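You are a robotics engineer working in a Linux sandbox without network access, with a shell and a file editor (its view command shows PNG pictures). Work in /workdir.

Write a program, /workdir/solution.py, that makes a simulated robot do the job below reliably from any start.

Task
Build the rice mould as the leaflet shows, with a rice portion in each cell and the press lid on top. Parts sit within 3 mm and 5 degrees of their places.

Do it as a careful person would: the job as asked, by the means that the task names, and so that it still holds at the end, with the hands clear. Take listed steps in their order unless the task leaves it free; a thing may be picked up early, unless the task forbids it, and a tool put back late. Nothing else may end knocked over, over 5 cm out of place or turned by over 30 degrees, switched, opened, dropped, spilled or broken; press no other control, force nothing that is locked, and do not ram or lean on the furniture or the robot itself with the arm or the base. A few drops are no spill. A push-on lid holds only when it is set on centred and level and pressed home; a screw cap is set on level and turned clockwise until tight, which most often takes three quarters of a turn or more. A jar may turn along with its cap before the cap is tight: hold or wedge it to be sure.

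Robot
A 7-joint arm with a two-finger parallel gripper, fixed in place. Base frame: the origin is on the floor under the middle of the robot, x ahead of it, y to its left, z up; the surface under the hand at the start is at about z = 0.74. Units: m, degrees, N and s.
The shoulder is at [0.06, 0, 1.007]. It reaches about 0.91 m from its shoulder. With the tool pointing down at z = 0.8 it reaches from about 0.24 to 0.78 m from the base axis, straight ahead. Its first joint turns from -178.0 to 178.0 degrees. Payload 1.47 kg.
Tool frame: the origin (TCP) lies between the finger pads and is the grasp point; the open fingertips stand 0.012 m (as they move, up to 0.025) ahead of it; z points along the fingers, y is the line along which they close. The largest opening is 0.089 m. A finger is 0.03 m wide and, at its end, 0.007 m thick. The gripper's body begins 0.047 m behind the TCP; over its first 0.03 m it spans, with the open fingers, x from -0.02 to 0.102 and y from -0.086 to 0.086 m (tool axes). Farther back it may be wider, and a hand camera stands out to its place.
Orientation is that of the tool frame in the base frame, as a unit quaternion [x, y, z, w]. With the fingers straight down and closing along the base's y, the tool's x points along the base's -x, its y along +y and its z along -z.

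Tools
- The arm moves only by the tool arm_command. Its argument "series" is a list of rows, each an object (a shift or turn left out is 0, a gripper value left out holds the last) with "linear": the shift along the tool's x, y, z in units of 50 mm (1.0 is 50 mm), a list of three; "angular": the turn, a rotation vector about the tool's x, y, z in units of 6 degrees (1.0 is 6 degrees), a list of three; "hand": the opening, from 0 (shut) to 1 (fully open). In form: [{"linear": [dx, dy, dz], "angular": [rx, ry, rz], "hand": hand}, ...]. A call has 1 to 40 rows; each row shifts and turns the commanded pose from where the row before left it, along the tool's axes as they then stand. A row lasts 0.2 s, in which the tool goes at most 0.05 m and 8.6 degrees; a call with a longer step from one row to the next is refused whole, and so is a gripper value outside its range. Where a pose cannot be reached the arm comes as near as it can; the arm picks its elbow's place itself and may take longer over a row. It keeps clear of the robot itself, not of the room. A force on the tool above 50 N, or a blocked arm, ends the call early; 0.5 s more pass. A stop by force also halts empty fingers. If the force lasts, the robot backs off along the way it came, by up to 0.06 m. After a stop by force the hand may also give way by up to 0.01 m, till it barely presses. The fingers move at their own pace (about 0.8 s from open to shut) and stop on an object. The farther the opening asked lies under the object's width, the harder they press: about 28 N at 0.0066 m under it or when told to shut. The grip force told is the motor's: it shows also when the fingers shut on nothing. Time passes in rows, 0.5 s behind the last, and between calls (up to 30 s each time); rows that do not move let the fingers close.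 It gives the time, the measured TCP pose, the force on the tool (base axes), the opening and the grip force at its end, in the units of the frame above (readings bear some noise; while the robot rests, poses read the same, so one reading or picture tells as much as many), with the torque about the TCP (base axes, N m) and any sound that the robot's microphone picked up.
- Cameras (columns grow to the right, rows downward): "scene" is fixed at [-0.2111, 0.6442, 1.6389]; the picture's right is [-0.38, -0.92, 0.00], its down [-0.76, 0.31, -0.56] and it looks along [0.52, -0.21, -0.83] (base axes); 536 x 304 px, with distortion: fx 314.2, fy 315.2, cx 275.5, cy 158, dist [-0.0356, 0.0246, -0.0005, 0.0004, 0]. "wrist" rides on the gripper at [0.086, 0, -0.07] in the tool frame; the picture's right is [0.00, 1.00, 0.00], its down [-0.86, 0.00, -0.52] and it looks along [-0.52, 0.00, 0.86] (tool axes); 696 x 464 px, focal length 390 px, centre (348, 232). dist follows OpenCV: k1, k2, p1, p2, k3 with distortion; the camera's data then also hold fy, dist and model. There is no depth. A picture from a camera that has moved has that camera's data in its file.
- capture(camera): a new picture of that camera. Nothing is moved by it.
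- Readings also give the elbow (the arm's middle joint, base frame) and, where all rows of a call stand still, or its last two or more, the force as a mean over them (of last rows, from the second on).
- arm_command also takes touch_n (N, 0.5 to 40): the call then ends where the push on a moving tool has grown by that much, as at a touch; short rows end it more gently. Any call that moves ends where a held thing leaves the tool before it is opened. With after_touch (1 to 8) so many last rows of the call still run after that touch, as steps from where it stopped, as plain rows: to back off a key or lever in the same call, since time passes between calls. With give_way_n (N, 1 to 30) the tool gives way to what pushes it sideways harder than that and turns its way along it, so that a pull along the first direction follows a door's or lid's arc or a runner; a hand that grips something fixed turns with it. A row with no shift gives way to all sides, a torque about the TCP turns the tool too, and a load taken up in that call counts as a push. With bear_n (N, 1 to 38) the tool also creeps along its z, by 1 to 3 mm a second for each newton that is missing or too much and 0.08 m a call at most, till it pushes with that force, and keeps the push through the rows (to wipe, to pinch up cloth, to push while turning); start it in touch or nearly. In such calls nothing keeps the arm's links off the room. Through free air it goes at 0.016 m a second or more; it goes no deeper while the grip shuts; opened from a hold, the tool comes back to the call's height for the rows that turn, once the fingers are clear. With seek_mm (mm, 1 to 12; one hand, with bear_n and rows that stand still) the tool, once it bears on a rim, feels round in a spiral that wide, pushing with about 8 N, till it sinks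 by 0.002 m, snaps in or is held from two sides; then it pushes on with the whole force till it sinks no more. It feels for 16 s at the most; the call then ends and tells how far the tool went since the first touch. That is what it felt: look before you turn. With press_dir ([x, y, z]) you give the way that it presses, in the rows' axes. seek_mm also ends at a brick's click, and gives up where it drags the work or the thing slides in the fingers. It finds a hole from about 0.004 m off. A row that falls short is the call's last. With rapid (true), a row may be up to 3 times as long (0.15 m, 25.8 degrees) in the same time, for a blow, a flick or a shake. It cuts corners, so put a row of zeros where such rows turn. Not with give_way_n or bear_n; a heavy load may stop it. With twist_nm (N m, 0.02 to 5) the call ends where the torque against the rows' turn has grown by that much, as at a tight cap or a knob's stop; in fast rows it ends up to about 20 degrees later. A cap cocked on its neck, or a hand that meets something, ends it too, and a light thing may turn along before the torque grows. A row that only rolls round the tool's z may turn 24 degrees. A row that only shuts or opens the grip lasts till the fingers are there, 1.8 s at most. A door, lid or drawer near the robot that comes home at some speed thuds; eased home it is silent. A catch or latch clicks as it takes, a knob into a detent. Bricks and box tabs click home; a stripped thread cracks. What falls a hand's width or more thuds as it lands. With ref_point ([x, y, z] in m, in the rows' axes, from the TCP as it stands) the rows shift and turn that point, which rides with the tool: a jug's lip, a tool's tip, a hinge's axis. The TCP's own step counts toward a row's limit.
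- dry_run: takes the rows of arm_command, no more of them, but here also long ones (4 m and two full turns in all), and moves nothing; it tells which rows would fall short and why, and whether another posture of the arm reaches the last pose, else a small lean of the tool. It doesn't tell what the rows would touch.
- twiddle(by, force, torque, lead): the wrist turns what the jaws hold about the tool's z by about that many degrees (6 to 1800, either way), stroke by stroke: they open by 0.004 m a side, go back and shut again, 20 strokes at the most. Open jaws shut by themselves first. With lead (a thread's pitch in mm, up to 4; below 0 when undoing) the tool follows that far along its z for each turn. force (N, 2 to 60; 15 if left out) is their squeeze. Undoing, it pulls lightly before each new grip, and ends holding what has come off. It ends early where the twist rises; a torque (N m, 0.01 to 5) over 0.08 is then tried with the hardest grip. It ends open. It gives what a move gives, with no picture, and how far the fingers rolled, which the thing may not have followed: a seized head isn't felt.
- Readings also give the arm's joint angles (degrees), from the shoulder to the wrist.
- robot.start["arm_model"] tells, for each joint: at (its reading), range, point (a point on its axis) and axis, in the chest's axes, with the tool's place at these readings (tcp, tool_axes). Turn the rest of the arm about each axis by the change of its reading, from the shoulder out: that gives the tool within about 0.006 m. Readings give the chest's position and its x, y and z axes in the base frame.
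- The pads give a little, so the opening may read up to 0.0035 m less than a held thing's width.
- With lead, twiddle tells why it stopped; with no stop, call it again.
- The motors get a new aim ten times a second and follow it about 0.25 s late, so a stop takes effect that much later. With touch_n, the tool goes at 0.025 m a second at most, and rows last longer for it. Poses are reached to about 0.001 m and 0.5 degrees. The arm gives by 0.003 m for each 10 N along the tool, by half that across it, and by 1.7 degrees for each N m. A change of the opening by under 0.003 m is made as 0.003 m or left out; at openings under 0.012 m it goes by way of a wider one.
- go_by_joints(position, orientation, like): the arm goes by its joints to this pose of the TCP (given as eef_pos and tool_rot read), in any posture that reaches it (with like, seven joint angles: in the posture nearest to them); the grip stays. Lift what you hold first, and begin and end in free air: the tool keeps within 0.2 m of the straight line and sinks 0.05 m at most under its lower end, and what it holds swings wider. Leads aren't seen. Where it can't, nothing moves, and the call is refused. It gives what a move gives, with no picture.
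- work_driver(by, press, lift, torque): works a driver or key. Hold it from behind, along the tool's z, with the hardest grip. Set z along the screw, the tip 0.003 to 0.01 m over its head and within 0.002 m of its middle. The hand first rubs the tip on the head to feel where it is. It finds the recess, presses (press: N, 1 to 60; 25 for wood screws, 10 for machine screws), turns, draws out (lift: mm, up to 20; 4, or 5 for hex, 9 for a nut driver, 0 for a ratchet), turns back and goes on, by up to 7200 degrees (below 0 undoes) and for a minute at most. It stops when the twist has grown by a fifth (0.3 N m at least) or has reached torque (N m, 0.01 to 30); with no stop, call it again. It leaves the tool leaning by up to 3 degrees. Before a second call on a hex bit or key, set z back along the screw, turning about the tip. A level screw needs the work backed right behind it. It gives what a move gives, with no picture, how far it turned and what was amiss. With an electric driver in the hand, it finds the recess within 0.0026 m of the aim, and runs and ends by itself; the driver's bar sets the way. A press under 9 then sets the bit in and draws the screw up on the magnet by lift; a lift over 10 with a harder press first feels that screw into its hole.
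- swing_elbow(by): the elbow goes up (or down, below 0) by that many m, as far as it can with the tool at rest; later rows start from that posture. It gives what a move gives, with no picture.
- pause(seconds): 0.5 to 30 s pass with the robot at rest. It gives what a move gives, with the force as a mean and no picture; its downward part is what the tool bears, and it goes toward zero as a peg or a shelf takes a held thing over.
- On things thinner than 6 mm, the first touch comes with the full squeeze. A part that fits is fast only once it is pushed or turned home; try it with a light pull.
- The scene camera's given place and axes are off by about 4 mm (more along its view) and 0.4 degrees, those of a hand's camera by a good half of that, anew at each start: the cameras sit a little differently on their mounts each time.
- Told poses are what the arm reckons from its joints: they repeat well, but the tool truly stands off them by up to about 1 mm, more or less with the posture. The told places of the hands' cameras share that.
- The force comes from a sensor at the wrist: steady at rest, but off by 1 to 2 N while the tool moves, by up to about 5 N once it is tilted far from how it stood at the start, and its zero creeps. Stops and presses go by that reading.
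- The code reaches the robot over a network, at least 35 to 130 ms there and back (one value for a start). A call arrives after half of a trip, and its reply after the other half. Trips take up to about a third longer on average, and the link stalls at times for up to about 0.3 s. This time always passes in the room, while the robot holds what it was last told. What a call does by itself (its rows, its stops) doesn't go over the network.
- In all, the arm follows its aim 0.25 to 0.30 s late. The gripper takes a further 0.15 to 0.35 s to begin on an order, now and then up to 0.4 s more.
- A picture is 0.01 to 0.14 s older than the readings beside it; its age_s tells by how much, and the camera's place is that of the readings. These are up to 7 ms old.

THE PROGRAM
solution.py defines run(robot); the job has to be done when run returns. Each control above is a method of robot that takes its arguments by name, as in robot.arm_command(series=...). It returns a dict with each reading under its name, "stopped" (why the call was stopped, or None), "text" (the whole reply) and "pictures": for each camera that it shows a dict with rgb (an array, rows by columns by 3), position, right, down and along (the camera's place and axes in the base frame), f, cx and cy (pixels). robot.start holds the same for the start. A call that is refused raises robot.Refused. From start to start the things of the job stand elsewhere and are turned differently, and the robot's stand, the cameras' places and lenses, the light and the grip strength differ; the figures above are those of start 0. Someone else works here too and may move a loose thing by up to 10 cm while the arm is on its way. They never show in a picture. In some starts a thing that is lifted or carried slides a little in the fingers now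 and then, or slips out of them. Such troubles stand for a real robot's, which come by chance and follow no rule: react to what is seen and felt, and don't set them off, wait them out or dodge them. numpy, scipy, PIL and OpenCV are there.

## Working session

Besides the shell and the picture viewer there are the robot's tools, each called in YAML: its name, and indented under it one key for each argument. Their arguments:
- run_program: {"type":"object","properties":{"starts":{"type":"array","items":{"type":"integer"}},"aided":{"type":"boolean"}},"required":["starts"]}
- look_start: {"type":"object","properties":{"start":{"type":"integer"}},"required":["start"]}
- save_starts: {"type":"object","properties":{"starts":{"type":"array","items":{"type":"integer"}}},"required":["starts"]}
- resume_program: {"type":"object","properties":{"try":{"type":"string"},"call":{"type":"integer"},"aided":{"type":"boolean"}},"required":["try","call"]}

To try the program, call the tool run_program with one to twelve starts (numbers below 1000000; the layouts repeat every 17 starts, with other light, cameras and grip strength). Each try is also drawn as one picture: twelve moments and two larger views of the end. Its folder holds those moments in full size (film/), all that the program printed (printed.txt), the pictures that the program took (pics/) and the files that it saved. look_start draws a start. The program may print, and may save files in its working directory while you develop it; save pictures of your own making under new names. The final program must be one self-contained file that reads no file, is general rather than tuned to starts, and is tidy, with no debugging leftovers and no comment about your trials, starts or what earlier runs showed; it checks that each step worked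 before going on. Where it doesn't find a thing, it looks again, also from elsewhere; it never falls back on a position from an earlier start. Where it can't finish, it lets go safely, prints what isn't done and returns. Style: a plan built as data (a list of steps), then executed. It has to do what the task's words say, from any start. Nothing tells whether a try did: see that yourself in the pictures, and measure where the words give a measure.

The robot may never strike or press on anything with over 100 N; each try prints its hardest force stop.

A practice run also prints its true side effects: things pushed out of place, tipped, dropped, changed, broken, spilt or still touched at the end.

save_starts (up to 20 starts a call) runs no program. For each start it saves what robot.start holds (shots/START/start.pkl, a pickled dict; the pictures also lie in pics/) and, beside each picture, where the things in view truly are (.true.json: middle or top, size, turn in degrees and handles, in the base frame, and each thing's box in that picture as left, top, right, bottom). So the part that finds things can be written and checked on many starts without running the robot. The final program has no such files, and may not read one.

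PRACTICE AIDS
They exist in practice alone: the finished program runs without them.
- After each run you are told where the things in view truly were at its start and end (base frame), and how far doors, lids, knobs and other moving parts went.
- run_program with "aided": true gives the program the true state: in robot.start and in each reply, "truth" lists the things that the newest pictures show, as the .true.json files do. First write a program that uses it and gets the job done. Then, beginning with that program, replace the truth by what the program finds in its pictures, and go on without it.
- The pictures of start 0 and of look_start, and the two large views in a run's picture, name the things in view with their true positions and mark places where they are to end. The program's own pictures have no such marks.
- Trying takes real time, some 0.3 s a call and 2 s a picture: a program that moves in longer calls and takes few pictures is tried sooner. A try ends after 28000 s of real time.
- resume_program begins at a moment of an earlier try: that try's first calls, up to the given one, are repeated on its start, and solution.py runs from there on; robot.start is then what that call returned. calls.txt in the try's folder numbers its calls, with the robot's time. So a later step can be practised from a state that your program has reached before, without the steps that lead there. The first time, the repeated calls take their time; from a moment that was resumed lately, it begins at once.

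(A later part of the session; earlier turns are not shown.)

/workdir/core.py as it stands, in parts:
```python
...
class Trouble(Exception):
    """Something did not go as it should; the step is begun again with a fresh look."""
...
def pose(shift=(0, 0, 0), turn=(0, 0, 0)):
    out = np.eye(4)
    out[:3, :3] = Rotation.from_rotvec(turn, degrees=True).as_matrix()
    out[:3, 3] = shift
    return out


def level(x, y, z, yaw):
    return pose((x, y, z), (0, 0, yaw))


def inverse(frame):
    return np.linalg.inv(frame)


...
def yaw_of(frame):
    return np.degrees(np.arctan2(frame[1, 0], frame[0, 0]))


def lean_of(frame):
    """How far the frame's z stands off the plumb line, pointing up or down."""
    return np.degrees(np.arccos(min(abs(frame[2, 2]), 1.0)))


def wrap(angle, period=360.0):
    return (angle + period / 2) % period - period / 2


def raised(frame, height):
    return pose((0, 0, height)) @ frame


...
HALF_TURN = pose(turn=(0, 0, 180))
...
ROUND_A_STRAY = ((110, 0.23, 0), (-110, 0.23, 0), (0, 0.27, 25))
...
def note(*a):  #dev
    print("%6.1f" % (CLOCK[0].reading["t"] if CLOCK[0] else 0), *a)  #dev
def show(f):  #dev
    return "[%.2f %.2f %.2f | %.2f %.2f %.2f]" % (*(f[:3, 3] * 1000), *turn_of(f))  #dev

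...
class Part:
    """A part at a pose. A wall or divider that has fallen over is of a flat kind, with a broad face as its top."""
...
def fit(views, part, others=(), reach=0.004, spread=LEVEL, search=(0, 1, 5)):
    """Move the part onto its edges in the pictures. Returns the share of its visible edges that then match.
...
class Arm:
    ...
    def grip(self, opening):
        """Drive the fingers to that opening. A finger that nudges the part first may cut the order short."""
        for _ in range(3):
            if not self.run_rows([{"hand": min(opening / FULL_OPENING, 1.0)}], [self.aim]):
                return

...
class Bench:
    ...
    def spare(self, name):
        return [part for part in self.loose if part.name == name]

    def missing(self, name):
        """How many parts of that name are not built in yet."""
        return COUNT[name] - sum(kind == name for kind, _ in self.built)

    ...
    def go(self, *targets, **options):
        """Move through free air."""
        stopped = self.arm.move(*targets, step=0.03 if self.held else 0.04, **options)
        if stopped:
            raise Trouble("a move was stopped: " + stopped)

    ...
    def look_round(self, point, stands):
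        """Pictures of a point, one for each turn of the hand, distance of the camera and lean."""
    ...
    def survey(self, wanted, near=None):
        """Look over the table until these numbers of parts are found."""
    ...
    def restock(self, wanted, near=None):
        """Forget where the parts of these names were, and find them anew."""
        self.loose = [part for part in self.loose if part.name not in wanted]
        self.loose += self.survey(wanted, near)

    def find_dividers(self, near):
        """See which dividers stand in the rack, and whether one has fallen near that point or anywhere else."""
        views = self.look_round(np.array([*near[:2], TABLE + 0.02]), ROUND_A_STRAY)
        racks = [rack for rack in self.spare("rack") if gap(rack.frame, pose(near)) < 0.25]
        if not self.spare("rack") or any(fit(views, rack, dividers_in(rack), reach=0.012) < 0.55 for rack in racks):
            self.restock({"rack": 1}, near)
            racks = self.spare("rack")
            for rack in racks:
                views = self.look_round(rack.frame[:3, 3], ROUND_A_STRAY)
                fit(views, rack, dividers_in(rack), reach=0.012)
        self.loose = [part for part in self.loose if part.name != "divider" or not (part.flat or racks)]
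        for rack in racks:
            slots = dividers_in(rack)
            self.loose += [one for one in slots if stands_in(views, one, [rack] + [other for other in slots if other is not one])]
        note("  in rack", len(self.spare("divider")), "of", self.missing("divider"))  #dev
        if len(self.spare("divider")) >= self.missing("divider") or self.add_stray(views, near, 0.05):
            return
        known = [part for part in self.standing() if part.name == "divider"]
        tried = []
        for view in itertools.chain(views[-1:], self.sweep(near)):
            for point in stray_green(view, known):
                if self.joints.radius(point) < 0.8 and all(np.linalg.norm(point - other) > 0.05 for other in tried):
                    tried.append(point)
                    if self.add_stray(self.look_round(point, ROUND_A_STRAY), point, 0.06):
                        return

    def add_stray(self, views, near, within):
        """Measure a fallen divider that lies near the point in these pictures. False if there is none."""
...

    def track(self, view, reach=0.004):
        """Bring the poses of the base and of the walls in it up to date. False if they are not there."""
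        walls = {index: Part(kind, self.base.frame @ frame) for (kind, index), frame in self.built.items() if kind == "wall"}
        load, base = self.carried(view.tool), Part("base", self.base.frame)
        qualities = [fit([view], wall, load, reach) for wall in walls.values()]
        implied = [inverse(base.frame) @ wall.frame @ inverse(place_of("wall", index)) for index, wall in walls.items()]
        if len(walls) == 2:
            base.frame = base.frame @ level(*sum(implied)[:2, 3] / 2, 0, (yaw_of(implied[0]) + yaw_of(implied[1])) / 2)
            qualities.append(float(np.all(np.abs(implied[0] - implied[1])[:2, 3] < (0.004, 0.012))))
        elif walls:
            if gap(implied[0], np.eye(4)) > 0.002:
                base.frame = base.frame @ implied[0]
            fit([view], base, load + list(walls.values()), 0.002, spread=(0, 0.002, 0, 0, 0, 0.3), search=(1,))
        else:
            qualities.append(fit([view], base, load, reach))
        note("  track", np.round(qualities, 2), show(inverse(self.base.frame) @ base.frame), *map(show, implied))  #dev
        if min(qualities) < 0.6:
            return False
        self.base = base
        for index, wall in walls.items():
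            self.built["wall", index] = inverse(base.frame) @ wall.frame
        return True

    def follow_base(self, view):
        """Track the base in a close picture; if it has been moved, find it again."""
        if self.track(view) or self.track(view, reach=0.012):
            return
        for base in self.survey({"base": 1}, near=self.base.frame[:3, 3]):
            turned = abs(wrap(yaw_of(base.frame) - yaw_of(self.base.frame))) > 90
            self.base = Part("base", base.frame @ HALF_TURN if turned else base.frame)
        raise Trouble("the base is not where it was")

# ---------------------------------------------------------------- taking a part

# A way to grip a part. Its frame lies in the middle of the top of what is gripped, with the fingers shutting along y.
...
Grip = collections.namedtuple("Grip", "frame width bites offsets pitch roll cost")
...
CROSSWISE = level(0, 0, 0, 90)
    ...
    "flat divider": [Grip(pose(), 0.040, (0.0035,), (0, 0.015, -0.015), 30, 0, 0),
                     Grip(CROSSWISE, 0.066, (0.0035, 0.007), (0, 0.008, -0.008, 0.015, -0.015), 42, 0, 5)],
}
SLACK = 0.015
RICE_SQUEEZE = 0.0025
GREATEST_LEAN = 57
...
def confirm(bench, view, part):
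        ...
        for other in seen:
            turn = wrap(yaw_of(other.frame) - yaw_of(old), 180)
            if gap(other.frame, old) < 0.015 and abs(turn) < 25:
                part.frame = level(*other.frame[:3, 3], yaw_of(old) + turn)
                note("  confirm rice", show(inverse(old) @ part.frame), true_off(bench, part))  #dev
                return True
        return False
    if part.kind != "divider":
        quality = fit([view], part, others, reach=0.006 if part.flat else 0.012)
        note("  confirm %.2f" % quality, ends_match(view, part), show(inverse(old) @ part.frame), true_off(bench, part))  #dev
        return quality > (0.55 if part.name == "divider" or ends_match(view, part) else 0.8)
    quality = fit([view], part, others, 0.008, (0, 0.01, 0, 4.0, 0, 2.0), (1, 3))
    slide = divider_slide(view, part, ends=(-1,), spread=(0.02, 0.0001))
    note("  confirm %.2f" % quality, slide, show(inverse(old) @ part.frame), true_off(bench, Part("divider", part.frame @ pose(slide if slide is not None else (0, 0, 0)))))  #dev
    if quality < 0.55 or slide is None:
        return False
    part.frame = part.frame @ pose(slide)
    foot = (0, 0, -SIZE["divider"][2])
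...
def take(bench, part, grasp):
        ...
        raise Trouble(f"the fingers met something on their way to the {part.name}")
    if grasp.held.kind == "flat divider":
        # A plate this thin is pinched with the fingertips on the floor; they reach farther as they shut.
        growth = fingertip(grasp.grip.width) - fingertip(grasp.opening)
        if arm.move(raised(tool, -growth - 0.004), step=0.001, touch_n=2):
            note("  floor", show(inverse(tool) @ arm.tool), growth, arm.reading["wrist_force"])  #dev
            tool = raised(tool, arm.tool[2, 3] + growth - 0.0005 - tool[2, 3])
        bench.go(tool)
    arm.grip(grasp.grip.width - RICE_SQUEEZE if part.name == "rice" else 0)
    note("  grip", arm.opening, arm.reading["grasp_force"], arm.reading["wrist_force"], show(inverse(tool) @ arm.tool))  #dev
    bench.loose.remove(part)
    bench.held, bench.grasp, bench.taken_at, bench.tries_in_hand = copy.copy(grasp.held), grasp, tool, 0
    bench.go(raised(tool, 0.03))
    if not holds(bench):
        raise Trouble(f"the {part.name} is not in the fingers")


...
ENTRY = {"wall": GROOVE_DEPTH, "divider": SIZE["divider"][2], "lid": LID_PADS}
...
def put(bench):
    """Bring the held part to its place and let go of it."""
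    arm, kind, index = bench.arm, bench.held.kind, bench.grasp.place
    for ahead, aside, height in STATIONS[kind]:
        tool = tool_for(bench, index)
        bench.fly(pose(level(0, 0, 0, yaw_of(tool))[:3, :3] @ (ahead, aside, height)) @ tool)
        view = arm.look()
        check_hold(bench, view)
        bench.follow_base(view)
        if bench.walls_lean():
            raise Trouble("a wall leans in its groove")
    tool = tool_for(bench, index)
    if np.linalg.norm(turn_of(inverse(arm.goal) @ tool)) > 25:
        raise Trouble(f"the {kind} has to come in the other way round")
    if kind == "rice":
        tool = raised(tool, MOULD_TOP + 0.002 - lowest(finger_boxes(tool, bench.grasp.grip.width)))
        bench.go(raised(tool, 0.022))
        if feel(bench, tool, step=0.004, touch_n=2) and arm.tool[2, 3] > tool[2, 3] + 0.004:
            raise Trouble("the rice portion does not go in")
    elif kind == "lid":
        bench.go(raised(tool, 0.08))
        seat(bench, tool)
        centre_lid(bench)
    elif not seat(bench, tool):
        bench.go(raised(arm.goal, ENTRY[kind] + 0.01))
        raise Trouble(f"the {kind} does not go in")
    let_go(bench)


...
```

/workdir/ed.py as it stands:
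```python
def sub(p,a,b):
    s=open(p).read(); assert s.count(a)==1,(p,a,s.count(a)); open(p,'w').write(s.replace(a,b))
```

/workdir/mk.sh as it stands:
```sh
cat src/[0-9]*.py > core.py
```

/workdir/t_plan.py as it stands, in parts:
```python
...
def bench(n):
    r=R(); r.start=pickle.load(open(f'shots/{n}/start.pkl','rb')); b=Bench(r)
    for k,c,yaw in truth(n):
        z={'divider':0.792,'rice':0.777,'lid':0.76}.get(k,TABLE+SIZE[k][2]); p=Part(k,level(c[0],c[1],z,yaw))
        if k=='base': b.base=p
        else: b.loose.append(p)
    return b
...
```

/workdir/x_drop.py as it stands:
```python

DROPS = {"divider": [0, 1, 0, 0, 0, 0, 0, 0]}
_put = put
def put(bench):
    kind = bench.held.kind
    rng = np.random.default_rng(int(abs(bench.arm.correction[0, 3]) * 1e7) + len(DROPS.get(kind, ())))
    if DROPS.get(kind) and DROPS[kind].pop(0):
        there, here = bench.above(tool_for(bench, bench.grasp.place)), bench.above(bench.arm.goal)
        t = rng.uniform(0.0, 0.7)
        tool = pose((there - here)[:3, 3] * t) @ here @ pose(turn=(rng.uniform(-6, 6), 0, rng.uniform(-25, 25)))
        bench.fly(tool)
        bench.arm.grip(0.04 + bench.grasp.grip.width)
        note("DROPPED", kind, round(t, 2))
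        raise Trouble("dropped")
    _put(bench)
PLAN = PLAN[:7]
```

```bash
cd /workdir; python3 - <<'E'
from ed import sub
sub('src/70_take.py','RICE_SQUEEZE = 0.0025','LIGHT_SQUEEZE = 0.0025')
sub('src/70_take.py','arm.grip(grasp.grip.width - RICE_SQUEEZE if part.name == "rice" else 0)','arm.grip(grasp.grip.width - LIGHT_SQUEEZE if part.name == "rice" or grasp.held.flat else 0)')
sub('src/70_take.py','Grip(CROSSWISE, 0.066, (0.0035, 0.007), (0, 0.008, -0.008, 0.015, -0.015), 42, 0, 5)]','Grip(CROSSWISE, 0.066, (0.0035,), (0, 0.008, -0.008, 0.015, -0.015), 0, 0, 5)]')
sub('src/70_take.py','''        quality = fit([view], part, others, reach=0.006 if part.flat else 0.012)
''','''        if lean_of(part.frame) > 10:
            return fit([view], part, others, 0, (0.0003,) * 3 + (0.3,) * 3) > 0.55
        quality = fit([view], part, others, reach=0.006 if part.flat else 0.012)
''')
sub('x_drop.py','t = rng.uniform(0.0, 0.7)','t = rng.uniform(0.2, 0.6)')
sub('x_drop.py','[0, 1, 0, 0, 0, 0, 0, 0]','[1, 0, 1, 0, 0, 0, 0, 0]')
sub('x_drop.py','PLAN[:7]','PLAN[:6]')
E
sh mk.sh; cat core.py x_drop.py > solution.py
```

```text
(no output)
```

run_program:
  starts: [57,64,65,66,67]
  aided: true

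```text
start 57: the program ran to its end; ended at 376 s after 239 calls; force stops 0; side effects: none; picture: runs/024_start57/film.png
truly, at the start (base frame, m): mould base middle [0.534, 0.026, 0.753], turned -22.0 degrees; slotted wall middle [0.853, 0.356, 0.765], turned -112.0 degrees; slotted wall middle [0.735, 0.375, 0.765], turned 89.0 degrees; divider middle [0.602, 0.425, 0.772], turned -127.0 degrees; divider middle [0.58, 0.396, 0.772], turned -127.0 degrees; divider middle [0.559, 0.367, 0.772], turned -127.0 degrees; divider middle [0.538, 0.338, 0.772], turned -127.0 degrees; divider middle [0.516, 0.309, 0.772], turned -127.0 degrees; divider middle [0.495, 0.28, 0.772], turned -127.0 degrees; rice portion middle [0.667, -0.174, 0.76], turned -110.0 degrees; rice portion middle [0.642, -0.24, 0.76], turned -110.0 degrees; rice portion middle [0.618, -0.305, 0.76], turned -110.0 degrees; rice portion middle [0.731, -0.235, 0.76], turned -110.0 degrees; rice portion middle [0.707, -0.301, 0.76], turned -110.0 degrees; press lid middle [0.785, 0.081, 0.764], turned -82.0 degrees
truly, at the end (base frame, m): mould base middle [0.534, 0.026, 0.753], turned -22.0 degrees; slotted wall middle [0.522, -0.007, 0.781], turned 158.0 degrees; slotted wall middle [0.548, 0.058, 0.781], turned -22.0 degrees; divider middle [0.6, 0.423, 0.772], turned -127.0 degrees; divider middle [0.579, 0.394, 0.772], turned -127.0 degrees; divider middle [0.558, 0.365, 0.772], turned -126.0 degrees; divider middle [0.536, 0.336, 0.772], turned -127.0 degrees; divider middle [0.428, 0.069, 0.786], turned 158.0 degrees; divider middle [0.641, -0.018, 0.786], turned -22.0 degrees; rice portion middle [0.667, -0.174, 0.76], turned -110.0 degrees; rice portion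 middle [0.642, -0.24, 0.76], turned -110.0 degrees; rice portion middle [0.618, -0.305, 0.76], turned -110.0 degrees; rice portion middle [0.731, -0.235, 0.76], turned -110.0 degrees; rice portion middle [0.707, -0.301, 0.76], turned -110.0 degrees; press lid middle [0.785, 0.081, 0.764], turned -82.0 degrees; divider rack middle [0.547, 0.351, 0.751], turned -127.0 degrees

start 64: the program ran to its end; ended at 303 s after 193 calls; force stops 0; side effects: none; picture: runs/024_start64/film.png
truly, at the start (base frame, m): mould base middle [0.585, 0.058, 0.753], turned -92.0 degrees; slotted wall middle [0.738, 0.395, 0.765], turned -61.0 degrees; slotted wall middle [0.627, 0.375, 0.765], turned 85.0 degrees; divider middle [0.512, 0.432, 0.772], turned -79.0 degrees; divider middle [0.518, 0.396, 0.772], turned -79.0 degrees; divider middle [0.525, 0.361, 0.772], turned -79.0 degrees; divider middle [0.532, 0.325, 0.772], turned -79.0 degrees; divider middle [0.538, 0.29, 0.772], turned -79.0 degrees; divider middle [0.545, 0.255, 0.772], turned -79.0 degrees; rice portion middle [0.494, -0.222, 0.76], turned -81.0 degrees; rice portion middle [0.505, -0.291, 0.76], turned -81.0 degrees; rice portion middle [0.515, -0.36, 0.76], turned -81.0 degrees; rice portion middle [0.581, -0.244, 0.76], turned -81.0 degrees; rice portion middle [0.591, -0.313, 0.76], turned -81.0 degrees; press lid middle [0.739, 0.005, 0.764], turned -100.0 degrees; divider rack middle [0.528, 0.343, 0.751], turned -79.0 degrees
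truly, at the end (base frame, m): mould base middle [0.585, 0.058, 0.753], turned -92.0 degrees; slotted wall middle [0.62, 0.056, 0.781], turned -92.0 degrees; slotted wall middle [0.55, 0.059, 0.781], turned 88.0 degrees; divider middle [0.513, 0.433, 0.772], turned -80.0 degrees; divider middle [0.52, 0.398, 0.772], turned -80.0 degrees; divider middle [0.526, 0.362, 0.772], turned -80.0 degrees; divider middle [0.533, 0.325, 0.772], turned -80.0 degrees; divider middle [0.59, 0.172, 0.786], turned 88.0 degrees; divider middle [0.581, -0.057, 0.786], turned 88.0 degrees; rice portion middle [0.494, -0.222, 0.76], turned -81.0 degrees; rice portion middle [0.505, -0.291, 0.76], turned -81.0 degrees; rice portion middle [0.515, -0.36, 0.76], turned -81.0 degrees; rice portion middle [0.581, -0.244, 0.76], turned -81.0 degrees; press lid middle [0.739, 0.005, 0.764], turned -100.0 degrees; divider rack middle [0.529, 0.344, 0.751], turned -80.0 degrees; mould leaflet middle [0.979, 0.006, 0.873], turned -90.0 degrees

start 65: the program ran to its end; ended at 345 s after 223 calls; force stops 0; side effects: none; picture: runs/024_start65/film.png
truly, at the start (base frame, m): mould base middle [0.6, -0.054, 0.753], turned -79.0 degrees; slotted wall middle [0.741, 0.18, 0.765], turned -98.0 degrees; slotted wall middle [0.636, 0.293, 0.765], turned 86.0 degrees; divider middle [0.538, 0.347, 0.772], turned -87.0 degrees; divider middle [0.54, 0.311, 0.772], turned -87.0 degrees; divider middle [0.542, 0.275, 0.772], turned -87.0 degrees; divider middle [0.544, 0.239, 0.772], turned -87.0 degrees; divider middle [0.546, 0.203, 0.772], turned -87.0 degrees; divider middle [0.548, 0.167, 0.772], turned -87.0 degrees; rice portion middle [0.551, -0.314, 0.76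], turned -93.0 degrees; rice portion middle [0.548, -0.384, 0.76], turned -93.0 degrees; rice portion middle [0.544, -0.454, 0.76], turned -93.0 degrees; rice portion middle [0.631, -0.353, 0.76], turned -93.0 degrees; rice portion middle [0.628, -0.422, 0.76], turned -93.0 degrees; press lid middle [0.758, -0.096, 0.764], turned -93.0 degrees; red tray middle [0.589, -0.386, 0.745], turned -93.0 degrees
truly, at the end (base frame, m): mould base middle [0.6, -0.054, 0.753], turned -79.0 degrees; slotted wall middle [0.565, -0.061, 0.781], turned 101.0 degrees; slotted wall middle [0.634, -0.048, 0.781], turned -79.0 degrees; divider middle [0.538, 0.351, 0.772], turned -87.0 degrees; divider middle [0.54, 0.316, 0.772], turned -87.0 degrees; divider middle [0.542, 0.28, 0.772], turned -87.0 degrees; divider middle [0.545, 0.241, 0.772], turned -86.0 degrees; divider middle [0.577, 0.059, 0.786], turned -79.0 degrees; rice portion middle [0.551, -0.314, 0.76], turned -93.0 degrees; press lid middle [0.759, -0.097, 0.764], turned -93.0 degrees; divider rack middle [0.544, 0.26, 0.751], turned -87.0 degrees; mould leaflet middle [0.975, -0.021, 0.873], turned -96.0 degrees

start 66: the program ran to its end; ended at 316 s after 210 calls; force stops 0; side effects: none; picture: runs/024_start66/film.png
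truly, at the start (base frame, m): mould base middle [0.593, -0.049, 0.753], turned -79.0 degrees; slotted wall middle [0.807, 0.28, 0.765], turned -97.0 degrees; slotted wall middle [0.667, 0.279, 0.765], turned 91.0 degrees; divider middle [0.582, 0.366, 0.772], turned -102.0 degrees; divider middle [0.575, 0.33, 0.772], turned -102.0 degrees; divider middle [0.568, 0.295, 0.772], turned -102.0 degrees; divider middle [0.56, 0.26, 0.772], turned -102.0 degrees; divider middle [0.553, 0.225, 0.772], turned -102.0 degrees; divider middle [0.546, 0.189, 0.772], turned -102.0 degrees; rice portion middle [0.494, -0.324, 0.76], turned -78.0 degrees; rice portion middle [0.509, -0.392, 0.76], turned -78.0 degrees; rice portion middle [0.524, -0.461, 0.76], turned -78.0 degrees; rice portion middle [0.581, -0.34, 0.76], turned -78.0 degrees; rice portion middle [0.596, -0.409, 0.76], turned -78.0 degrees; press lid middle [0.779, -0.017, 0.764], turned 77.0 degrees; red tray middle [0.549, -0.384, 0.745], turned -78.0 degrees
truly, at the end (base frame, m): mould base middle [0.593, -0.049, 0.753], turned -79.0 degrees; slotted wall middle [0.559, -0.057, 0.781], turned 101.0 degrees; slotted wall middle [0.628, -0.043, 0.781], turned -79.0 degrees; divider middle [0.582, 0.365, 0.772], turned -102.0 degrees; divider middle [0.575, 0.33, 0.772], turned -102.0 degrees; divider middle [0.568, 0.295, 0.772], turned -102.0 degrees; divider middle [0.561, 0.26, 0.772], turned -102.0 degrees; divider middle [0.571, 0.063, 0.786], turned 101.0 degrees; rice portion middle [0.494, -0.324, 0.76], turned -78.0 degrees; rice portion middle [0.509, -0.392, 0.76], turned -78.0 degrees; press lid middle [0.78, -0.017, 0.764], turned 76.0 degrees; divider rack middle [0.564, 0.277, 0.751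], turned -102.0 degrees; mould leaflet middle [1.01, 0.065, 0.873], turned -83.0 degrees

start 67: the program ran to its end; ended at 284 s after 187 calls; force stops 0; side effects: none; picture: runs/024_start67/film.png
truly, at the start (base frame, m): mould base middle [0.499, -0.044, 0.753], turned 49.0 degrees; slotted wall middle [0.722, 0.261, 0.765], turned -96.0 degrees; slotted wall middle [0.614, 0.292, 0.765], turned 103.0 degrees; divider middle [0.478, 0.347, 0.772], turned -96.0 degrees; divider middle [0.474, 0.312, 0.772], turned -96.0 degrees; divider middle [0.47, 0.276, 0.772], turned -96.0 degrees; divider middle [0.466, 0.24, 0.772], turned -96.0 degrees; divider middle [0.462, 0.204, 0.772], turned -96.0 degrees; divider middle [0.459, 0.168, 0.772], turned -96.0 degrees; rice portion middle [0.543, -0.3, 0.76], turned -105.0 degrees; rice portion middle [0.525, -0.367, 0.76], turned -105.0 degrees; rice portion middle [0.507, -0.435, 0.76], turned -105.0 degrees; rice portion middle [0.613, -0.355, 0.76], turned -105.0 degrees; rice portion middle [0.595, -0.422, 0.76], turned -105.0 degrees; press lid middle [0.766, -0.161, 0.764], turned 96.0 degrees; divider rack middle [0.468, 0.258, 0.751], turned -96.0 degrees
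truly, at the end (base frame, m):
```

```bash
cd /workdir; for d in runs/024_start*; do echo "--- $d"; sed -n '/DROPPED/,$p' $d/printed.txt | grep -E 'DROPP|LOST flat|stray at|grasp flat|grip 0.0[3-6]|TROUBLE|placed|Not done|STOP' | grep -v 'E dropped' | cut -c1-120 | head -22; done
```

```text
--- runs/024_start57
 142.7 DROPPED divider 0.31
 174.7   stray at [587.28 138.62 744.00 | 0.00 0.00 148.75]
 174.7 grasp flat_divider r 0.545 0 0 0 0.0035 0.04
 187.6   grip 0.04 18.1 [0.3, 0.3, 2.0] [-0.22 0.35 -0.41 | 0.14 0.08 -0.07]
 191.1 SWING STOPPED [0.4874, 0.2663, 0.8758] []
 191.1 TROUBLE a move was stopped: the held thing left the tool; the commanded pose i
 191.1 LOST flat divider [487.52 266.44 855.51 | -0.30 0.60 143.17]
 208.6   stray at [481.90 227.21 744.00 | 0.00 0.00 -25.49]
 208.6 grasp flat_divider r 0.479 0 0 0 0.0035 0.066
 222.5   grip 0.0665 18.3 [0.2, -0.9, 2.8] [0.05 -0.61 -0.60 | -0.06 0.10 0.28]
 267.1   placed T(0.1 1.4 0.0 yaw 0 tilt 0)
 282.4 DROPPED divider 0.21
 314.0   stray at [424.69 331.73 744.00 | -0.00 -0.00 -105.53]
 314.0 grasp flat_divider r 0.493 0 0 0 0.0035 0.04
 325.9   grip 0.04 18.3 [1.6, 0.2, 2.3] [0.41 1.08 -0.51 | 0.20 0.30 -0.23]
 375.3   placed T(-0.6 0.7 0.0 yaw 0 tilt 180)
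--- runs/024_start64
 144.7 DROPPED divider 0.29
 175.3   stray at [549.26 219.86 768.79 | -4.42 1.32 39.50]
 175.3 grasp flat_divider r 0.536 0.015 0 0 0.0035 0.04
 189.8   grip 0.0402 18.3 [0.3, -0.1, 0.5] [0.43 -0.47 0.14 | -0.36 0.26 0.18]
 236.6   placed T(0.3 0.1 0.0 yaw 0 tilt 180)
 251.5 DROPPED divider 0.3
 268.5   stray at [543.75 225.89 768.87 | -3.74 0.21 -36.71]
 301.7   placed T(1.2 1.0 0.0 yaw 0 tilt 0)
--- runs/024_start65
 237.4 DROPPED divider 0.55
 239.1   placed T(3.1 -32.1 -18.0 yaw -88 tilt 90)
 252.8   stray at [611.34 -135.24 770.00 | 0.00 0.00 -76.90]
 252.8 TROUBLE the divider does not sit in its place
 252.8 grasp flat_divider r 0.568 0 0 0 0.0035 0.066
 267.4   grip 0.0663 18.8 [-0.1, -0.6, 1.9] [0.02 -0.19 -0.70 | 0.11 0.01 0.07]
 317.4   placed T(-1.1 0.7 0.0 yaw -0 tilt 0)
 344.4   placed T(-1.3 -0.4 0.0 yaw -0 tilt 0)
--- runs/024_start66
 120.3 DROPPED divider 0.53
 150.0   stray at [591.39 -52.03 770.00 | 0.00 0.00 -72.53]
 150.0 grasp flat_divider r 0.534 0 0 0 0.0035 0.066
 164.0   grip 0.0662 18.3 [-0.4, -0.2, 1.9] [0.35 -0.00 -0.60 | -0.11 -0.02 -0.09]
 212.9   placed T(0.2 -1.3 0.0 yaw -0 tilt 0)
 227.4 DROPPED divider 0.35
 258.3   stray at [493.11 140.72 744.00 | 0.00 0.00 -57.85]
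 258.3 grasp flat_divider r 0.455 0.015 0 0 0.0035 0.04
 271.1   grip 0.04 18.3 [0.2, 0.3, 1.2] [-0.29 -0.01 -0.61 | 0.04 -0.16 0.14]
 315.3   placed T(0.2 -0.7 0.0 yaw -0 tilt 180)
--- runs/024_start67
 111.7 DROPPED divider 0.37
 128.0   stray at [444.42 76.88 744.00 | 0.00 0.00 3.15]
 128.0 grasp flat_divider r 0.392 0 0 0 0.0035 0.04
 141.1   grip 0.04 18.0 [-0.9, -0.8, 3.1] [0.39 -0.40 -0.71 | 0.00 0.00 -0.10]
 189.2   placed T(-1.0 -0.3 0.0 yaw -1 tilt 180)
 203.3 DROPPED divider 0.41
 219.4   stray at [554.13 131.03 744.00 | 0.00 0.00 178.30]
 219.4 grasp flat_divider r 0.511 0 0 0 0.0035 0.066
 235.7   grip 0.0664 17.9 [-0.4, -0.4, 3.1] [-0.28 0.15 -0.50 | -0.00 -0.16 0.11]
 283.1   placed 
```

```bash
cd /workdir; cat > x_move.py <<'E'

_put, _fetch = put, fetch
SEEN = collections.Counter()
def jolt(bench, frame, n):
    rng = np.random.default_rng(int(abs(bench.arm.correction[0, 3]) * 1e7) + n)
    a = rng.uniform(0, 6.28); d = rng.uniform(0.015, 0.09)
    return pose((d * np.cos(a), d * np.sin(a), 0)) @ frame @ level(0, 0, 0, rng.uniform(-15, 15)) @ inverse(frame)
def put(bench):
    kind = bench.held.kind
    key = kind, bench.missing(kind)
    SEEN[key] += 1
    if SEEN[key] == 1 and key in (("wall", 2), ("wall", 1), ("divider", 4), ("rice", 3), ("lid", 1)):
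        j = jolt(bench, bench.base.frame, len(SEEN))
        note("JOLT base", show(j @ bench.base.frame), show(bench.base.frame))
        bench.base = Part("base", j @ bench.base.frame)
    _put(bench)
def fetch(bench, name, indices):
    key = "f", name, bench.missing(name)
    SEEN[key] += 1
    if SEEN[key] == 1 and key[1:] in (("divider", 6), ("divider", 3)):
        j = jolt(bench, bench.spare("rack")[0].frame, len(SEEN))
        note("JOLT rack")
        for p in bench.spare("rack") + bench.spare("divider"):
            p.frame = j @ p.frame
    if SEEN[key] == 1 and key[1:] == ("wall", 1):
        p = bench.spare("wall")[0]
        note("JOLT wall")
        p.frame = pose((-0.03, -0.02, 0)) @ p.frame
    _fetch(bench, name, indices)
E
cat core.py x_move.py > solution.py
```

```text
(no output)
```

run_program:
  starts: [68,69,71,72]
  aided: true

```text
start 68: the program ran to its end; ended at 1135 s after 788 calls; force stops 0; side effects: none; picture: runs/025_start68/film.png
truly, at the start (base frame, m): mould base middle [0.353, 0.315, 0.753], turned -56.0 degrees; slotted wall middle [0.33, 0.713, 0.765], turned -55.0 degrees; slotted wall middle [0.261, 0.631, 0.765], turned 149.0 degrees; divider middle [0.121, 0.64, 0.772], turned -46.0 degrees; divider middle [0.146, 0.614, 0.772], turned -46.0 degrees; divider middle [0.171, 0.588, 0.772], turned -46.0 degrees; divider middle [0.196, 0.562, 0.772], turned -46.0 degrees; divider middle [0.221, 0.536, 0.772], turned -46.0 degrees; divider middle [0.246, 0.51, 0.772], turned -46.0 degrees; rice portion middle [0.645, 0.139, 0.76], turned -18.0 degrees; rice portion middle [0.711, 0.117, 0.76], turned -18.0 degrees; rice portion middle [0.778, 0.096, 0.76], turned -18.0 degrees; rice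 portion middle [0.703, 0.206, 0.76], turned -18.0 degrees; rice portion middle [0.77, 0.185, 0.76], turned -18.0 degrees; press lid middle [0.536, 0.483, 0.764], turned 118.0 degrees; divider rack middle [0.183, 0.575, 0.751], turned -46.0 degrees
truly, at the end (base frame, m): mould base middle [0.353, 0.315, 0.753], turned -56.0 degrees; slotted wall middle [0.382, 0.334, 0.781], turned -56.0 degrees; slotted wall middle [0.323, 0.295, 0.781], turned 124.0 degrees; divider middle [0.122, 0.639, 0.772], turned -46.0 degrees; divider middle [0.147, 0.613, 0.772], turned -47.0 degrees; divider middle [0.172, 0.587, 0.772], turned -46.0 degrees; divider middle [0.366, 0.296, 0.786], turned -57.0 degrees; divider middle [0.416, 0.219, 0.786], turned -56.0 degrees; rice portion middle [0.645, 0.139, 0.76], turned -18.0 degrees; rice portion middle [0.711, 0.117, 0.76], turned -18.0 degrees; rice portion middle [0.778, 0.096, 0.76], turned -18.0 degrees; rice portion middle [0.703, 0.206, 0.76], turned -18.0 degrees; rice portion middle [0.77, 0.185, 0.76], turned -18.0 degrees; press lid middle [0.536, 0.483, 0.764], turned 118.0 degrees

start 69: the program ran to its end; ended at 319 s after 185 calls; force stops 0; side effects: none; picture: runs/025_start69/film.png
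truly, at the start (base frame, m): mould base middle [0.38, 0.035, 0.753], turned -142.0 degrees; slotted wall middle [0.673, 0.37, 0.765], turned -74.0 degrees; slotted wall middle [0.585, 0.39, 0.765], turned 95.0 degrees; divider middle [0.407, 0.403, 0.772], turned -84.0 degrees; divider middle [0.411, 0.367, 0.772], turned -84.0 degrees; divider middle [0.415, 0.332, 0.772], turned -84.0 degrees; divider middle [0.419, 0.296, 0.772], turned -84.0 degrees; divider middle [0.423, 0.26, 0.772], turned -84.0 degrees; divider middle [0.427, 0.224, 0.772], turned -84.0 degrees; rice portion middle [0.587, -0.19, 0.76], turned -124.0 degrees; rice portion middle [0.547, -0.248, 0.76], turned -124.0 degrees; rice portion middle [0.508, -0.305, 0.76], turned -124.0 degrees; rice portion middle [0.635, -0.265, 0.76], turned -124.0 degrees; rice portion middle [0.596, -0.322, 0.76], turned -124.0 degrees; press lid middle [0.628, 0.047, 0.764], turned -104.0 degrees; divider rack middle [0.417, 0.314, 0.751], turned -84.0 degrees
truly, at the end (base frame, m): mould base middle [0.38, 0.035, 0.753], turned -142.0 degrees; slotted wall middle [0.673, 0.37, 0.765], turned -74.0 degrees; slotted wall middle [0.43, 0.075, 0.791], turned -142.0 degrees; divider middle [0.407, 0.403, 0.772], turned -84.0 degrees; divider middle [0.411, 0.367, 0.772], turned -84.0 degrees; divider middle [0.415, 0.332, 0.772], turned -84.0 degrees; divider middle [0.419, 0.296, 0.772], turned -84.0 degrees; divider middle [0.423, 0.26, 0.772], turned -84.0 degrees; divider middle [0.427, 0.224, 0.772], turned -84.0 degrees; rice portion middle [0.587, -0.19, 0.76], turned -124.0 degrees; rice portion middle [0.547, -0.248, 0.76], turned -124.0 degrees; rice portion middle [0.508, -0.305, 0.76],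 turned -124.0 degrees; rice portion middle [0.635, -0.265, 0.76], turned -124.0 degrees; rice portion middle [0.596, -0.322, 0.76], turned -124.0 degrees; press lid middle [0.628, 0.047, 0.764], turned -104.0 degrees; divider rack middle [0.417, 0.314, 0.751], turned -84.0 degrees

start 71: the program ran to its end; ended at 1201 s after 827 calls; force stops 0; side effects: none; picture: runs/025_start71/film.png
truly, at the start (base frame, m): mould base middle [0.493, -0.064, 0.753], turned 10.0 degrees; slotted wall middle [0.716, 0.339, 0.765], turned -90.0 degrees; slotted wall middle [0.615, 0.339, 0.765], turned 74.0 degrees; divider middle [0.457, 0.39, 0.772], turned -77.0 degrees; divider middle [0.466, 0.355, 0.772], turned -77.0 degrees; divider middle [0.474, 0.32, 0.772], turned -77.0 degrees; divider middle [0.482, 0.285, 0.772], turned -77.0 degrees; divider middle [0.491, 0.25, 0.772], turned -77.0 degrees; divider middle [0.499, 0.215, 0.772], turned -77.0 degrees; rice portion middle [0.537, -0.236, 0.76], turned -91.0 degrees; rice portion middle [0.536, -0.306, 0.76], turned -91.0 degrees; rice portion middle [0.535, -0.376, 0.76], turned -91.0 degrees; rice portion middle [0.618, -0.272, 0.76], turned -91.0 degrees; rice portion middle [0.617, -0.342, 0.76], turned -91.0 degrees; press lid middle [0.585, 0.105, 0.764], turned -10.0 degrees; divider rack middle [0.478, 0.302, 0.751], turned -77.0 degrees
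truly, at the end (base frame, m): mould base middle [0.493, -0.064, 0.753], turned 10.0 degrees; slotted wall middle [0.5, -0.098, 0.781], turned -171.0 degrees; slotted wall middle [0.487, -0.029, 0.781], turned 10.0 degrees; divider middle [0.562, -0.052, 0.786], turned -169.0 degrees; divider middle [0.425, -0.075, 0.786], turned -170.0 degrees; divider middle [0.516, -0.06, 0.786], turned -169.0 degrees; divider middle [0.471, -0.067, 0.786], turned -170.0 degrees; divider middle [0.607, -0.044, 0.786], turned -170.0 degrees; divider middle [0.38, -0.083, 0.786], turned -170.0 degrees; rice portion middle [0.403, -0.078, 0.782], turned -170.0 degrees; rice portion middle [0.447, -0.072, 0.782], turned -170.0 degrees; rice portion middle [0.493, -0.063, 0.782], turned -169.0 degrees; rice portion middle [0.539, -0.056, 0.782], turned -170.0 degrees; rice portion middle [0.584, -0.05, 0.782], turned -170.0 degrees; press lid middle [0.587, 0.103, 0.764], turned -9.0 degrees; divider rack middle [0.479, 0.301, 0.751], turned -77.0 degrees

start 72: the program ran to its end; ended at 1130 s after 741 calls; force stops 0; side effects: none; picture: runs/025_start72/film.png
truly, at the start (base frame, m): mould base middle [0.433, 0.116, 0.753], turned 175.0 degrees; slotted wall middle [0.683, 0.365, 0.765], turned -113.0 degrees; slotted wall middle [0.575, 0.341, 0.765], turned 91.0 degrees; divider middle [0.495, 0.478, 0.772], turned -109.0 degrees; divider middle [0.483, 0.444, 0.772], turned -109.0 degrees; divider middle [0.471, 0.41, 0.772], turned -109.0 degrees; divider middle [0.46, 0.376, 0.772], turned -109.0 degrees; divider middle [0.448, 0.342, 0.772], turned -109.0 degrees; divider middle [0.436, 0.308, 0.772], turned -109.0 degrees; rice portion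 middle [0.538, -0.165, 0.76], turned -86.0 degrees; rice portion middle [0.543, -0.234, 0.76], turned -86.0 degrees; rice portion middle [0.548, -0.304, 0.76], turned -86.0 degrees; rice portion middle [0.622, -0.193, 0.76], turned -86.0 degrees; rice portion middle [0.627, -0.263, 0.76], turned -86.0 degrees; press lid middle [0.682, 0.059, 0.764], turned -79.0 degrees; red tray middle [0.584, -0.231, 0.745], turned -86.0 degrees
truly, at the end (base frame, m): mould base middle [0.433, 0.116, 0.753], turned 175.0 degrees; slotted wall middle [0.43, 0.081, 0.781], turned 175.0 degrees; slotted wall middle [0.436, 0.15, 0.781], turned -5.0 degrees; divider middle [0.547, 0.106, 0.786], turned -5.0 degrees; rice portion middle [0.524, 0.107, 0.782], turned -6.0 degrees; press lid middle [0.387, 0.12, 0.824], turned -5.0 degrees; divider rack middle [0.465, 0.392, 0.751], turned -109.0 degrees
```

```bash
cd /workdir; for d in runs/025_start*; do echo "--- $d"; grep -E 'JOLT|LOST|survey|TROUBLE|in rack|Not done|STOP|Error' $d/printed.txt | cut -c1-110 | head -36; done
```

```text
--- runs/025_start68
   4.0 survey {'base': [0.96]}
  37.3 survey {'wall': [1.0, 0.99], 'rack': [0.82], 'rice': [0.95, 0.91, 0.88, 0.84, 0.8], 'lid': [1.0]}
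  49.5 JOLT base [403.76 344.90 766.00 | 0.00 0.00 118.00] [352.12 314.78 766.00 | 0.00 0.00 123.50]
  59.0 survey {'base': [0.87]}
  59.0 TROUBLE the base is not where it was
  82.5 JOLT wall
  97.2 survey {'wall': [1.0]}
  97.2 TROUBLE the wall is not where it was
 111.0 JOLT base [354.97 387.18 766.00 | 0.00 0.00 136.77] [352.54 314.40 766.00 | 0.00 0.00 123.56]
 121.8 survey {'base': [0.88]}
 121.8 TROUBLE the base is not where it was
 145.5 JOLT rack
 168.2   in rack 6 of 6
 168.2 TROUBLE the divider is not where it was
 241.7 JOLT base [287.20 285.66 766.00 | 0.00 0.00 109.59] [351.44 313.50 766.00 | 0.00 0.00 123.46]
 250.4 survey {'base': [1.0]}
 250.4 TROUBLE the base is not where it was
 267.2 JOLT rack
 294.9   in rack 0 of 3
 396.9 TROUBLE the divider is not where it was
 413.3   in rack 0 of 3
 512.2 TROUBLE no divider can be found and taken
 527.9   in rack 0 of 3
 630.9 TROUBLE no divider can be found and taken
 647.3   in rack 0 of 3
 746.4 TROUBLE no divider can be found and taken
 762.8   in rack 0 of 3
 802.8   in rack 0 of 3
 903.2 TROUBLE the divider is not where it was
 919.7   in rack 0 of 3
1019.6 TROUBLE no divider can be found and taken
1034.5   in rack 0 of 3
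1133.6 TROUBLE no divider can be found and taken
Not done: divider 4, divider 2, divider 5, rice portion 1, rice portion 2, rice portion 3, rice portion 4, ric
--- runs/025_start69
   4.3 survey {'base': [0.96]}
  37.5 survey {'wall': [0.99, 0.99], 'rack': [1.0], 'rice': [0.97, 0.93, 0.9, 0.86, 0.85, 0.58], 'lid': [0.99]
  49.2 JOLT base [436.50 69.08 766.00 | 0.00 0.00 43.52] [379.80 34.37 766.00 | 0.00 0.00 38.05]
  82.0 TROUBLE the wall does not go in
 110.3 TROUBLE the wall does not go in
 157.2 TROUBLE the wall does not go in
 185.7 TROUBLE the wall does not go in
 232.7 TROUBLE the wall does not go in
 261.2 TROUBLE the wall does not go in
 308.2 TROUBLE the wall does not go in
Not done: wall 1, wall 2, divider 1, divider 6, divider 3, divider 4, divider 2, divider 5, rice portion 1, ri
--- runs/025_start71
   4.8 survey {'base': [0.99]}
  36.9 survey {'wall': [1.0, 0.99], 'rack': [0.84], 'rice': [0.97, 0.94, 0.92, 0.88, 0.85], 'lid': [1.0]}
  49.6 JOLT base [500.24 -105.20 766.00 | 0.00 0.00 24.49] [493.28 -63.95 766.00 | 0.00 0.00 9.80]
  65.0 survey {'base': [0.78]}
  65.0 TROUBLE the base is not where it was
  81.9 JOLT wall
  92.4 survey {'wall': [1.0]}
  92.4 TROUBLE the wall is not where it was
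 105.1 JOLT base [507.64 -95.54 766.00 | 0.00 0.00 17.76] [493.22 -65.03 766.00 | 0.00 0.00 9.80]
 119.5 survey {'base': [0.77]}
 119.5 TROUBLE the base is not where it was
 142.8 JOLT rack
 166.7 survey {'rack': [0.81]}
 182.1   in rack 6 of 6
 182.1 TROUBLE the divider is not where it was
 248.4 JOLT base [478.30 -148.66 766.00 | 0.00 0.00 16.07] [492.57 -64.84 766.00 | 0.00 0.00 9.95]
 257.1 survey {'base': [0.82]}
 257.1 TROUBLE the base is not where it was
 273.9 JOLT rack
 297.4 survey {'rack': [0.96]}
 313.1   in rack 3 of 3
 313.1 TROUBLE the divider is not where it was
 460.7 JOLT base [555.92 -124.01 766.00 | 0.00 0.00 8.33] [492.51 -63.61 766.00 | 0.00 0.00 9.87]
 471.1 survey {'base': [0.84]}
 471.1 TROUBLE the base is not where it was
 493.4 survey {'rice': [0.99, 0.95]}
 493.4 TROUBLE the rice is not where it was
 552.1 JOLT base [541.32 -38.97 766.00 | 0.00 0.00 -4.29] [492.97 -64.54 766.00 | 0.00 0.00 9.82]
 625.7 survey {'base': []}
 625.7 TROUBLE the base is not where it was
 703.2 survey {'base': []}
 703.2 TROUBLE the base is not where it was
 719.5 survey {'lid': [1.0]}
 808.0 survey {'base': []}
 808.0 TROUBLE the base is not where it was
 887.4 survey {'base': []}
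--- runs/025_start72
   4.7 survey {'base': [1.0]}
  24.8 survey {'wall': [1.0, 1.0], 'rack': [0.9], 'rice': [0.84, 0.8, 0.75, 0.72, 0.67], 'lid': [1.0]}
  41.8 JOLT base [419.30 32.29 766.00 | -0.00 -0.00 -178.24] [431.66 115.56 766.00 | 0.00 0.00 174.90]
  51.4 survey {'base': [0.78]}
  51.4 TROUBLE the base is not where it was
  68.0 JOLT wall
  79.0 survey {'wall': [1.0]}
  79.0 TROUBLE the wall is not where it was
  91.7 JOLT base [408.31 62.87 766.00 | 0.00 0.00 176.71] [431.23 115.74 766.00 | 0.00 0.00 174.91]
 103.3 survey {'base': [0.8]}
 103.3 TROUBLE the base is not where it was
 119.7 JOLT rack
 148.3 survey {'rack': [0.95]}
 164.4   in rack 6 of 6
 164.4 TROUBLE the divider is not where it was
 234.8 JOLT base [411.52 167.94 766.00 | 0.00 0.00 174.26] [431.26 115.38 766.00 | 0.00 0.00 174.76]
 245.2 survey {'base': [0.88]}
 245.2 TROUBLE the base is not where it was
 262.4 JOLT rack
 287.7 survey {'rack': [0.83]}
 303.3   in rack 3 of 3
 303.3 TROUBLE the divider is not where it was
 453.5 JOLT base [428.07 94.06 766.00 | -0.00 -0.00 -170.94] [431.34 115.53 766.00 | 0.00 0.00 174.78]
 528.6 survey {'base': [0.8]}
 528.6 TROUBLE the base is not where it was
 605.2 JOLT base [390.93 117.38 766.00 | -0.00 -0.00 -180.00] [431.61 115.72 766.00 | 0.00 0.00 174.77]
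 692.0 survey {'base': []}
 692.0 TROUBLE the base is not where it was
 777.8 survey {'base': []}
 777.8 TROUBLE the base is not where it was
 795.9 survey {'lid': [1.0]}
 889.2 survey {'base': []}
 889.2 TROUBLE the base is not where it was
 972.6 survey {'base': []}
 972.6 TROUBLE the base is not where it was
 990.6 survey {'lid': [0.99]}
```

```bash
cd /workdir; echo "empty base:"; cat runs/01[4-9]_*/printed.txt runs/02[0-4]_*/printed.txt | grep -oE 'track \[[0-9. ]+\]' | awk -F'[][]' '{n=split($2,a," "); if(n==1) print a[1]}' | sort -n | awk '{v[NR]=$1} END{print NR, v[1],v[2],v[3],v[4],v[int(NR*.1)],v[int(NR/2)]}'; echo "walls:"; cat runs/01[4-9]_*/printed.txt runs/02[0-4]_*/printed.txt | grep -oE 'track \[[0-9. ]+\]' | awk -F'[][]' '{n=split($2,a," "); if(n==2) print a[1]; if (n==3) print (a[1]<a[2]?a[1]:a[2])}' | sort -n | awk '{v[NR]=$1} END{print NR, v[1],v[2],v[3],v[4],v[5],v[6],v[10],v[int(NR*.03)],v[int(NR*.1)],v[int(NR/2)]}'; grep -E 'track' runs/025_start69/printed.txt | head -5 | cut -c1-100;  sed -n '/605.2/,$p' runs/025_start72/printed.txt | grep -E 'track|check|seat|centre' | tail -9 | cut -c1-200; cat runs/0[01]*_*/printed.txt runs/02[0-4]_*/printed.txt | grep -E 'TROUBLE the .* not where' | sed 's/.*TROUBLE//' | sort | uniq -c
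```

```text
empty base:
230 0.74 0.83 0.85 0.85 0.92 0.99
walls:
616 0.68 0.75 0.75 0.76 0.76 0.79 0.8 0.83 0.88 0.96
  56.4   track [0.62] [0.10 8.16 0.00 | 0.00 0.00 -5.44]
  59.3   track [0.92] [-0.00 -0.11 0.00 | 0.00 0.00 0.00]
  84.9   track [0.63] [0.00 0.15 0.00 | 0.00 0.00 -0.01]
  87.8   track [0.92] [-0.00 -0.15 0.00 | 0.00 0.00 0.01]
 131.7   track [0.64] [0.00 0.18 0.00 | 0.00 0.00 -0.02]
 895.5   track [0.83 0.5  0.  ] [-4.79 -1.44 0.00 | 0.00 0.00 -5.20] [4.93 -2.44 0.00 | 0.00 0.00 -5.17] [-14.52 -0.44 0.00 | 0.00 0.00 -5.24]
1008.4   track [0.84 0.26 1.  ] [3.24 -3.98 0.00 | 0.00 0.00 -3.59] [4.83 -2.50 0.00 | 0.00 0.00 -5.17] [1.64 -5.46 0.00 | 0.00 0.00 -2.02]
1008.4   track [0.86 0.47 0.  ] [-2.13 -1.75 0.00 | 0.00 0.00 -5.21] [4.84 -2.50 0.00 | 0.00 0.00 -5.18] [-9.10 -1.00 0.00 | 0.00 0.00 -5.24]
1091.5   track [0.85 0.25 1.  ] [3.34 -3.57 0.00 | 0.00 0.00 -3.53] [4.94 -2.16 0.00 | 0.00 0.00 -5.16] [1.75 -4.98 0.00 | 0.00 0.00 -1.91]
1091.5   track [0.85 0.69 1.  ] [5.04 -1.95 0.00 | 0.00 0.00 -5.19] [4.94 -2.15 0.00 | 0.00 0.00 -5.17] [5.15 -1.74 0.00 | 0.00 0.00 -5.22]
1099.7   seat 0 [0.07 -1.38 -0.06 | 0.01 -0.37 0.04] [-0.2, -0.3, -2.1] [0.04, -0.09, -0.01]
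1106.6   centre [ 0.0033 -0.0024]
1117.3   centre [ 0.0072 -0.0085]
1128.8   check 1.00 [0.21 -0.12 -0.22 | -0.19 0.06 -0.01]
      2  the base is not where it was
     19  the divider is not where it was
     14  the lid is not where it was
      6  the rice is not where it was
     15  the wall is not where it was
```

```bash
cd /workdir; python3 - <<'E'
from ed import sub
sub('src/60_bench.py','reach=0.012) < 0.55 for rack in racks','reach=0.012) < 0.68 for rack in racks')
sub('src/60_bench.py','''                    if self.add_stray(self.look_round(point, ROUND_A_STRAY), point, 0.06):
                        return
''','''                    if self.add_stray(self.look_round(point, ROUND_A_STRAY), point, 0.06):
                        return
        self.restock({"rack": 1}, near)
''')
sub('src/60_bench.py','def track(self, view, reach=0.004):','def track(self, view, reach=0.004, needed=0.6):')
sub('src/60_bench.py','''            qualities.append(fit([view], base, load, reach))
''','''            qualities.append(fit([view], base, load, reach) - 0.1)
''')
sub('src/60_bench.py','if min(qualities) < 0.6:','if min(qualities) < needed:')
sub('src/60_bench.py','''        """Track the base in a close picture; if it has been moved, find it again."""
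        if self.track(view) or self.track(view, reach=0.012):
            return
        for base in self.survey({"base": 1}, near=self.base.frame[:3, 3]):
            turned = abs(wrap(yaw_of(base.frame) - yaw_of(self.base.frame))) > 90
            self.base = Part("base", base.frame @ HALF_TURN if turned else base.frame)
        raise Trouble("the base is not where it was")
''','''        """Track the base in a close picture; if it has been moved, find it again."""
        if not (self.track(view) or self.track(view, reach=0.012, needed=0.75)):
            self.find_base_again()
            raise Trouble("the base is not where it was")

    def find_base_again(self):
        for base in self.survey({"base": 1}, near=self.base.frame[:3, 3]):
            turned = abs(wrap(yaw_of(base.frame) - yaw_of(self.base.frame))) > 90
            self.base = Part("base", base.frame @ HALF_TURN if turned else base.frame)
''')
sub('src/80_steps.py','''        bench.go(raised(arm.goal, ENTRY[kind] + 0.01))
''','''        bench.go(raised(arm.goal, ENTRY[kind] + 0.01))
        bench.find_base_again()
''')
sub('x_move.py','(("wall", 2), ("wall", 1), ("divider", 4), ("rice", 3), ("lid", 1))','(("wall", 2), ("wall", 1), ("divider", 4))')
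E
echo 'PLAN = PLAN[:8]' >> x_move.py; sh mk.sh; cat core.py x_move.py > solution.py
```

```text
(no output)
```

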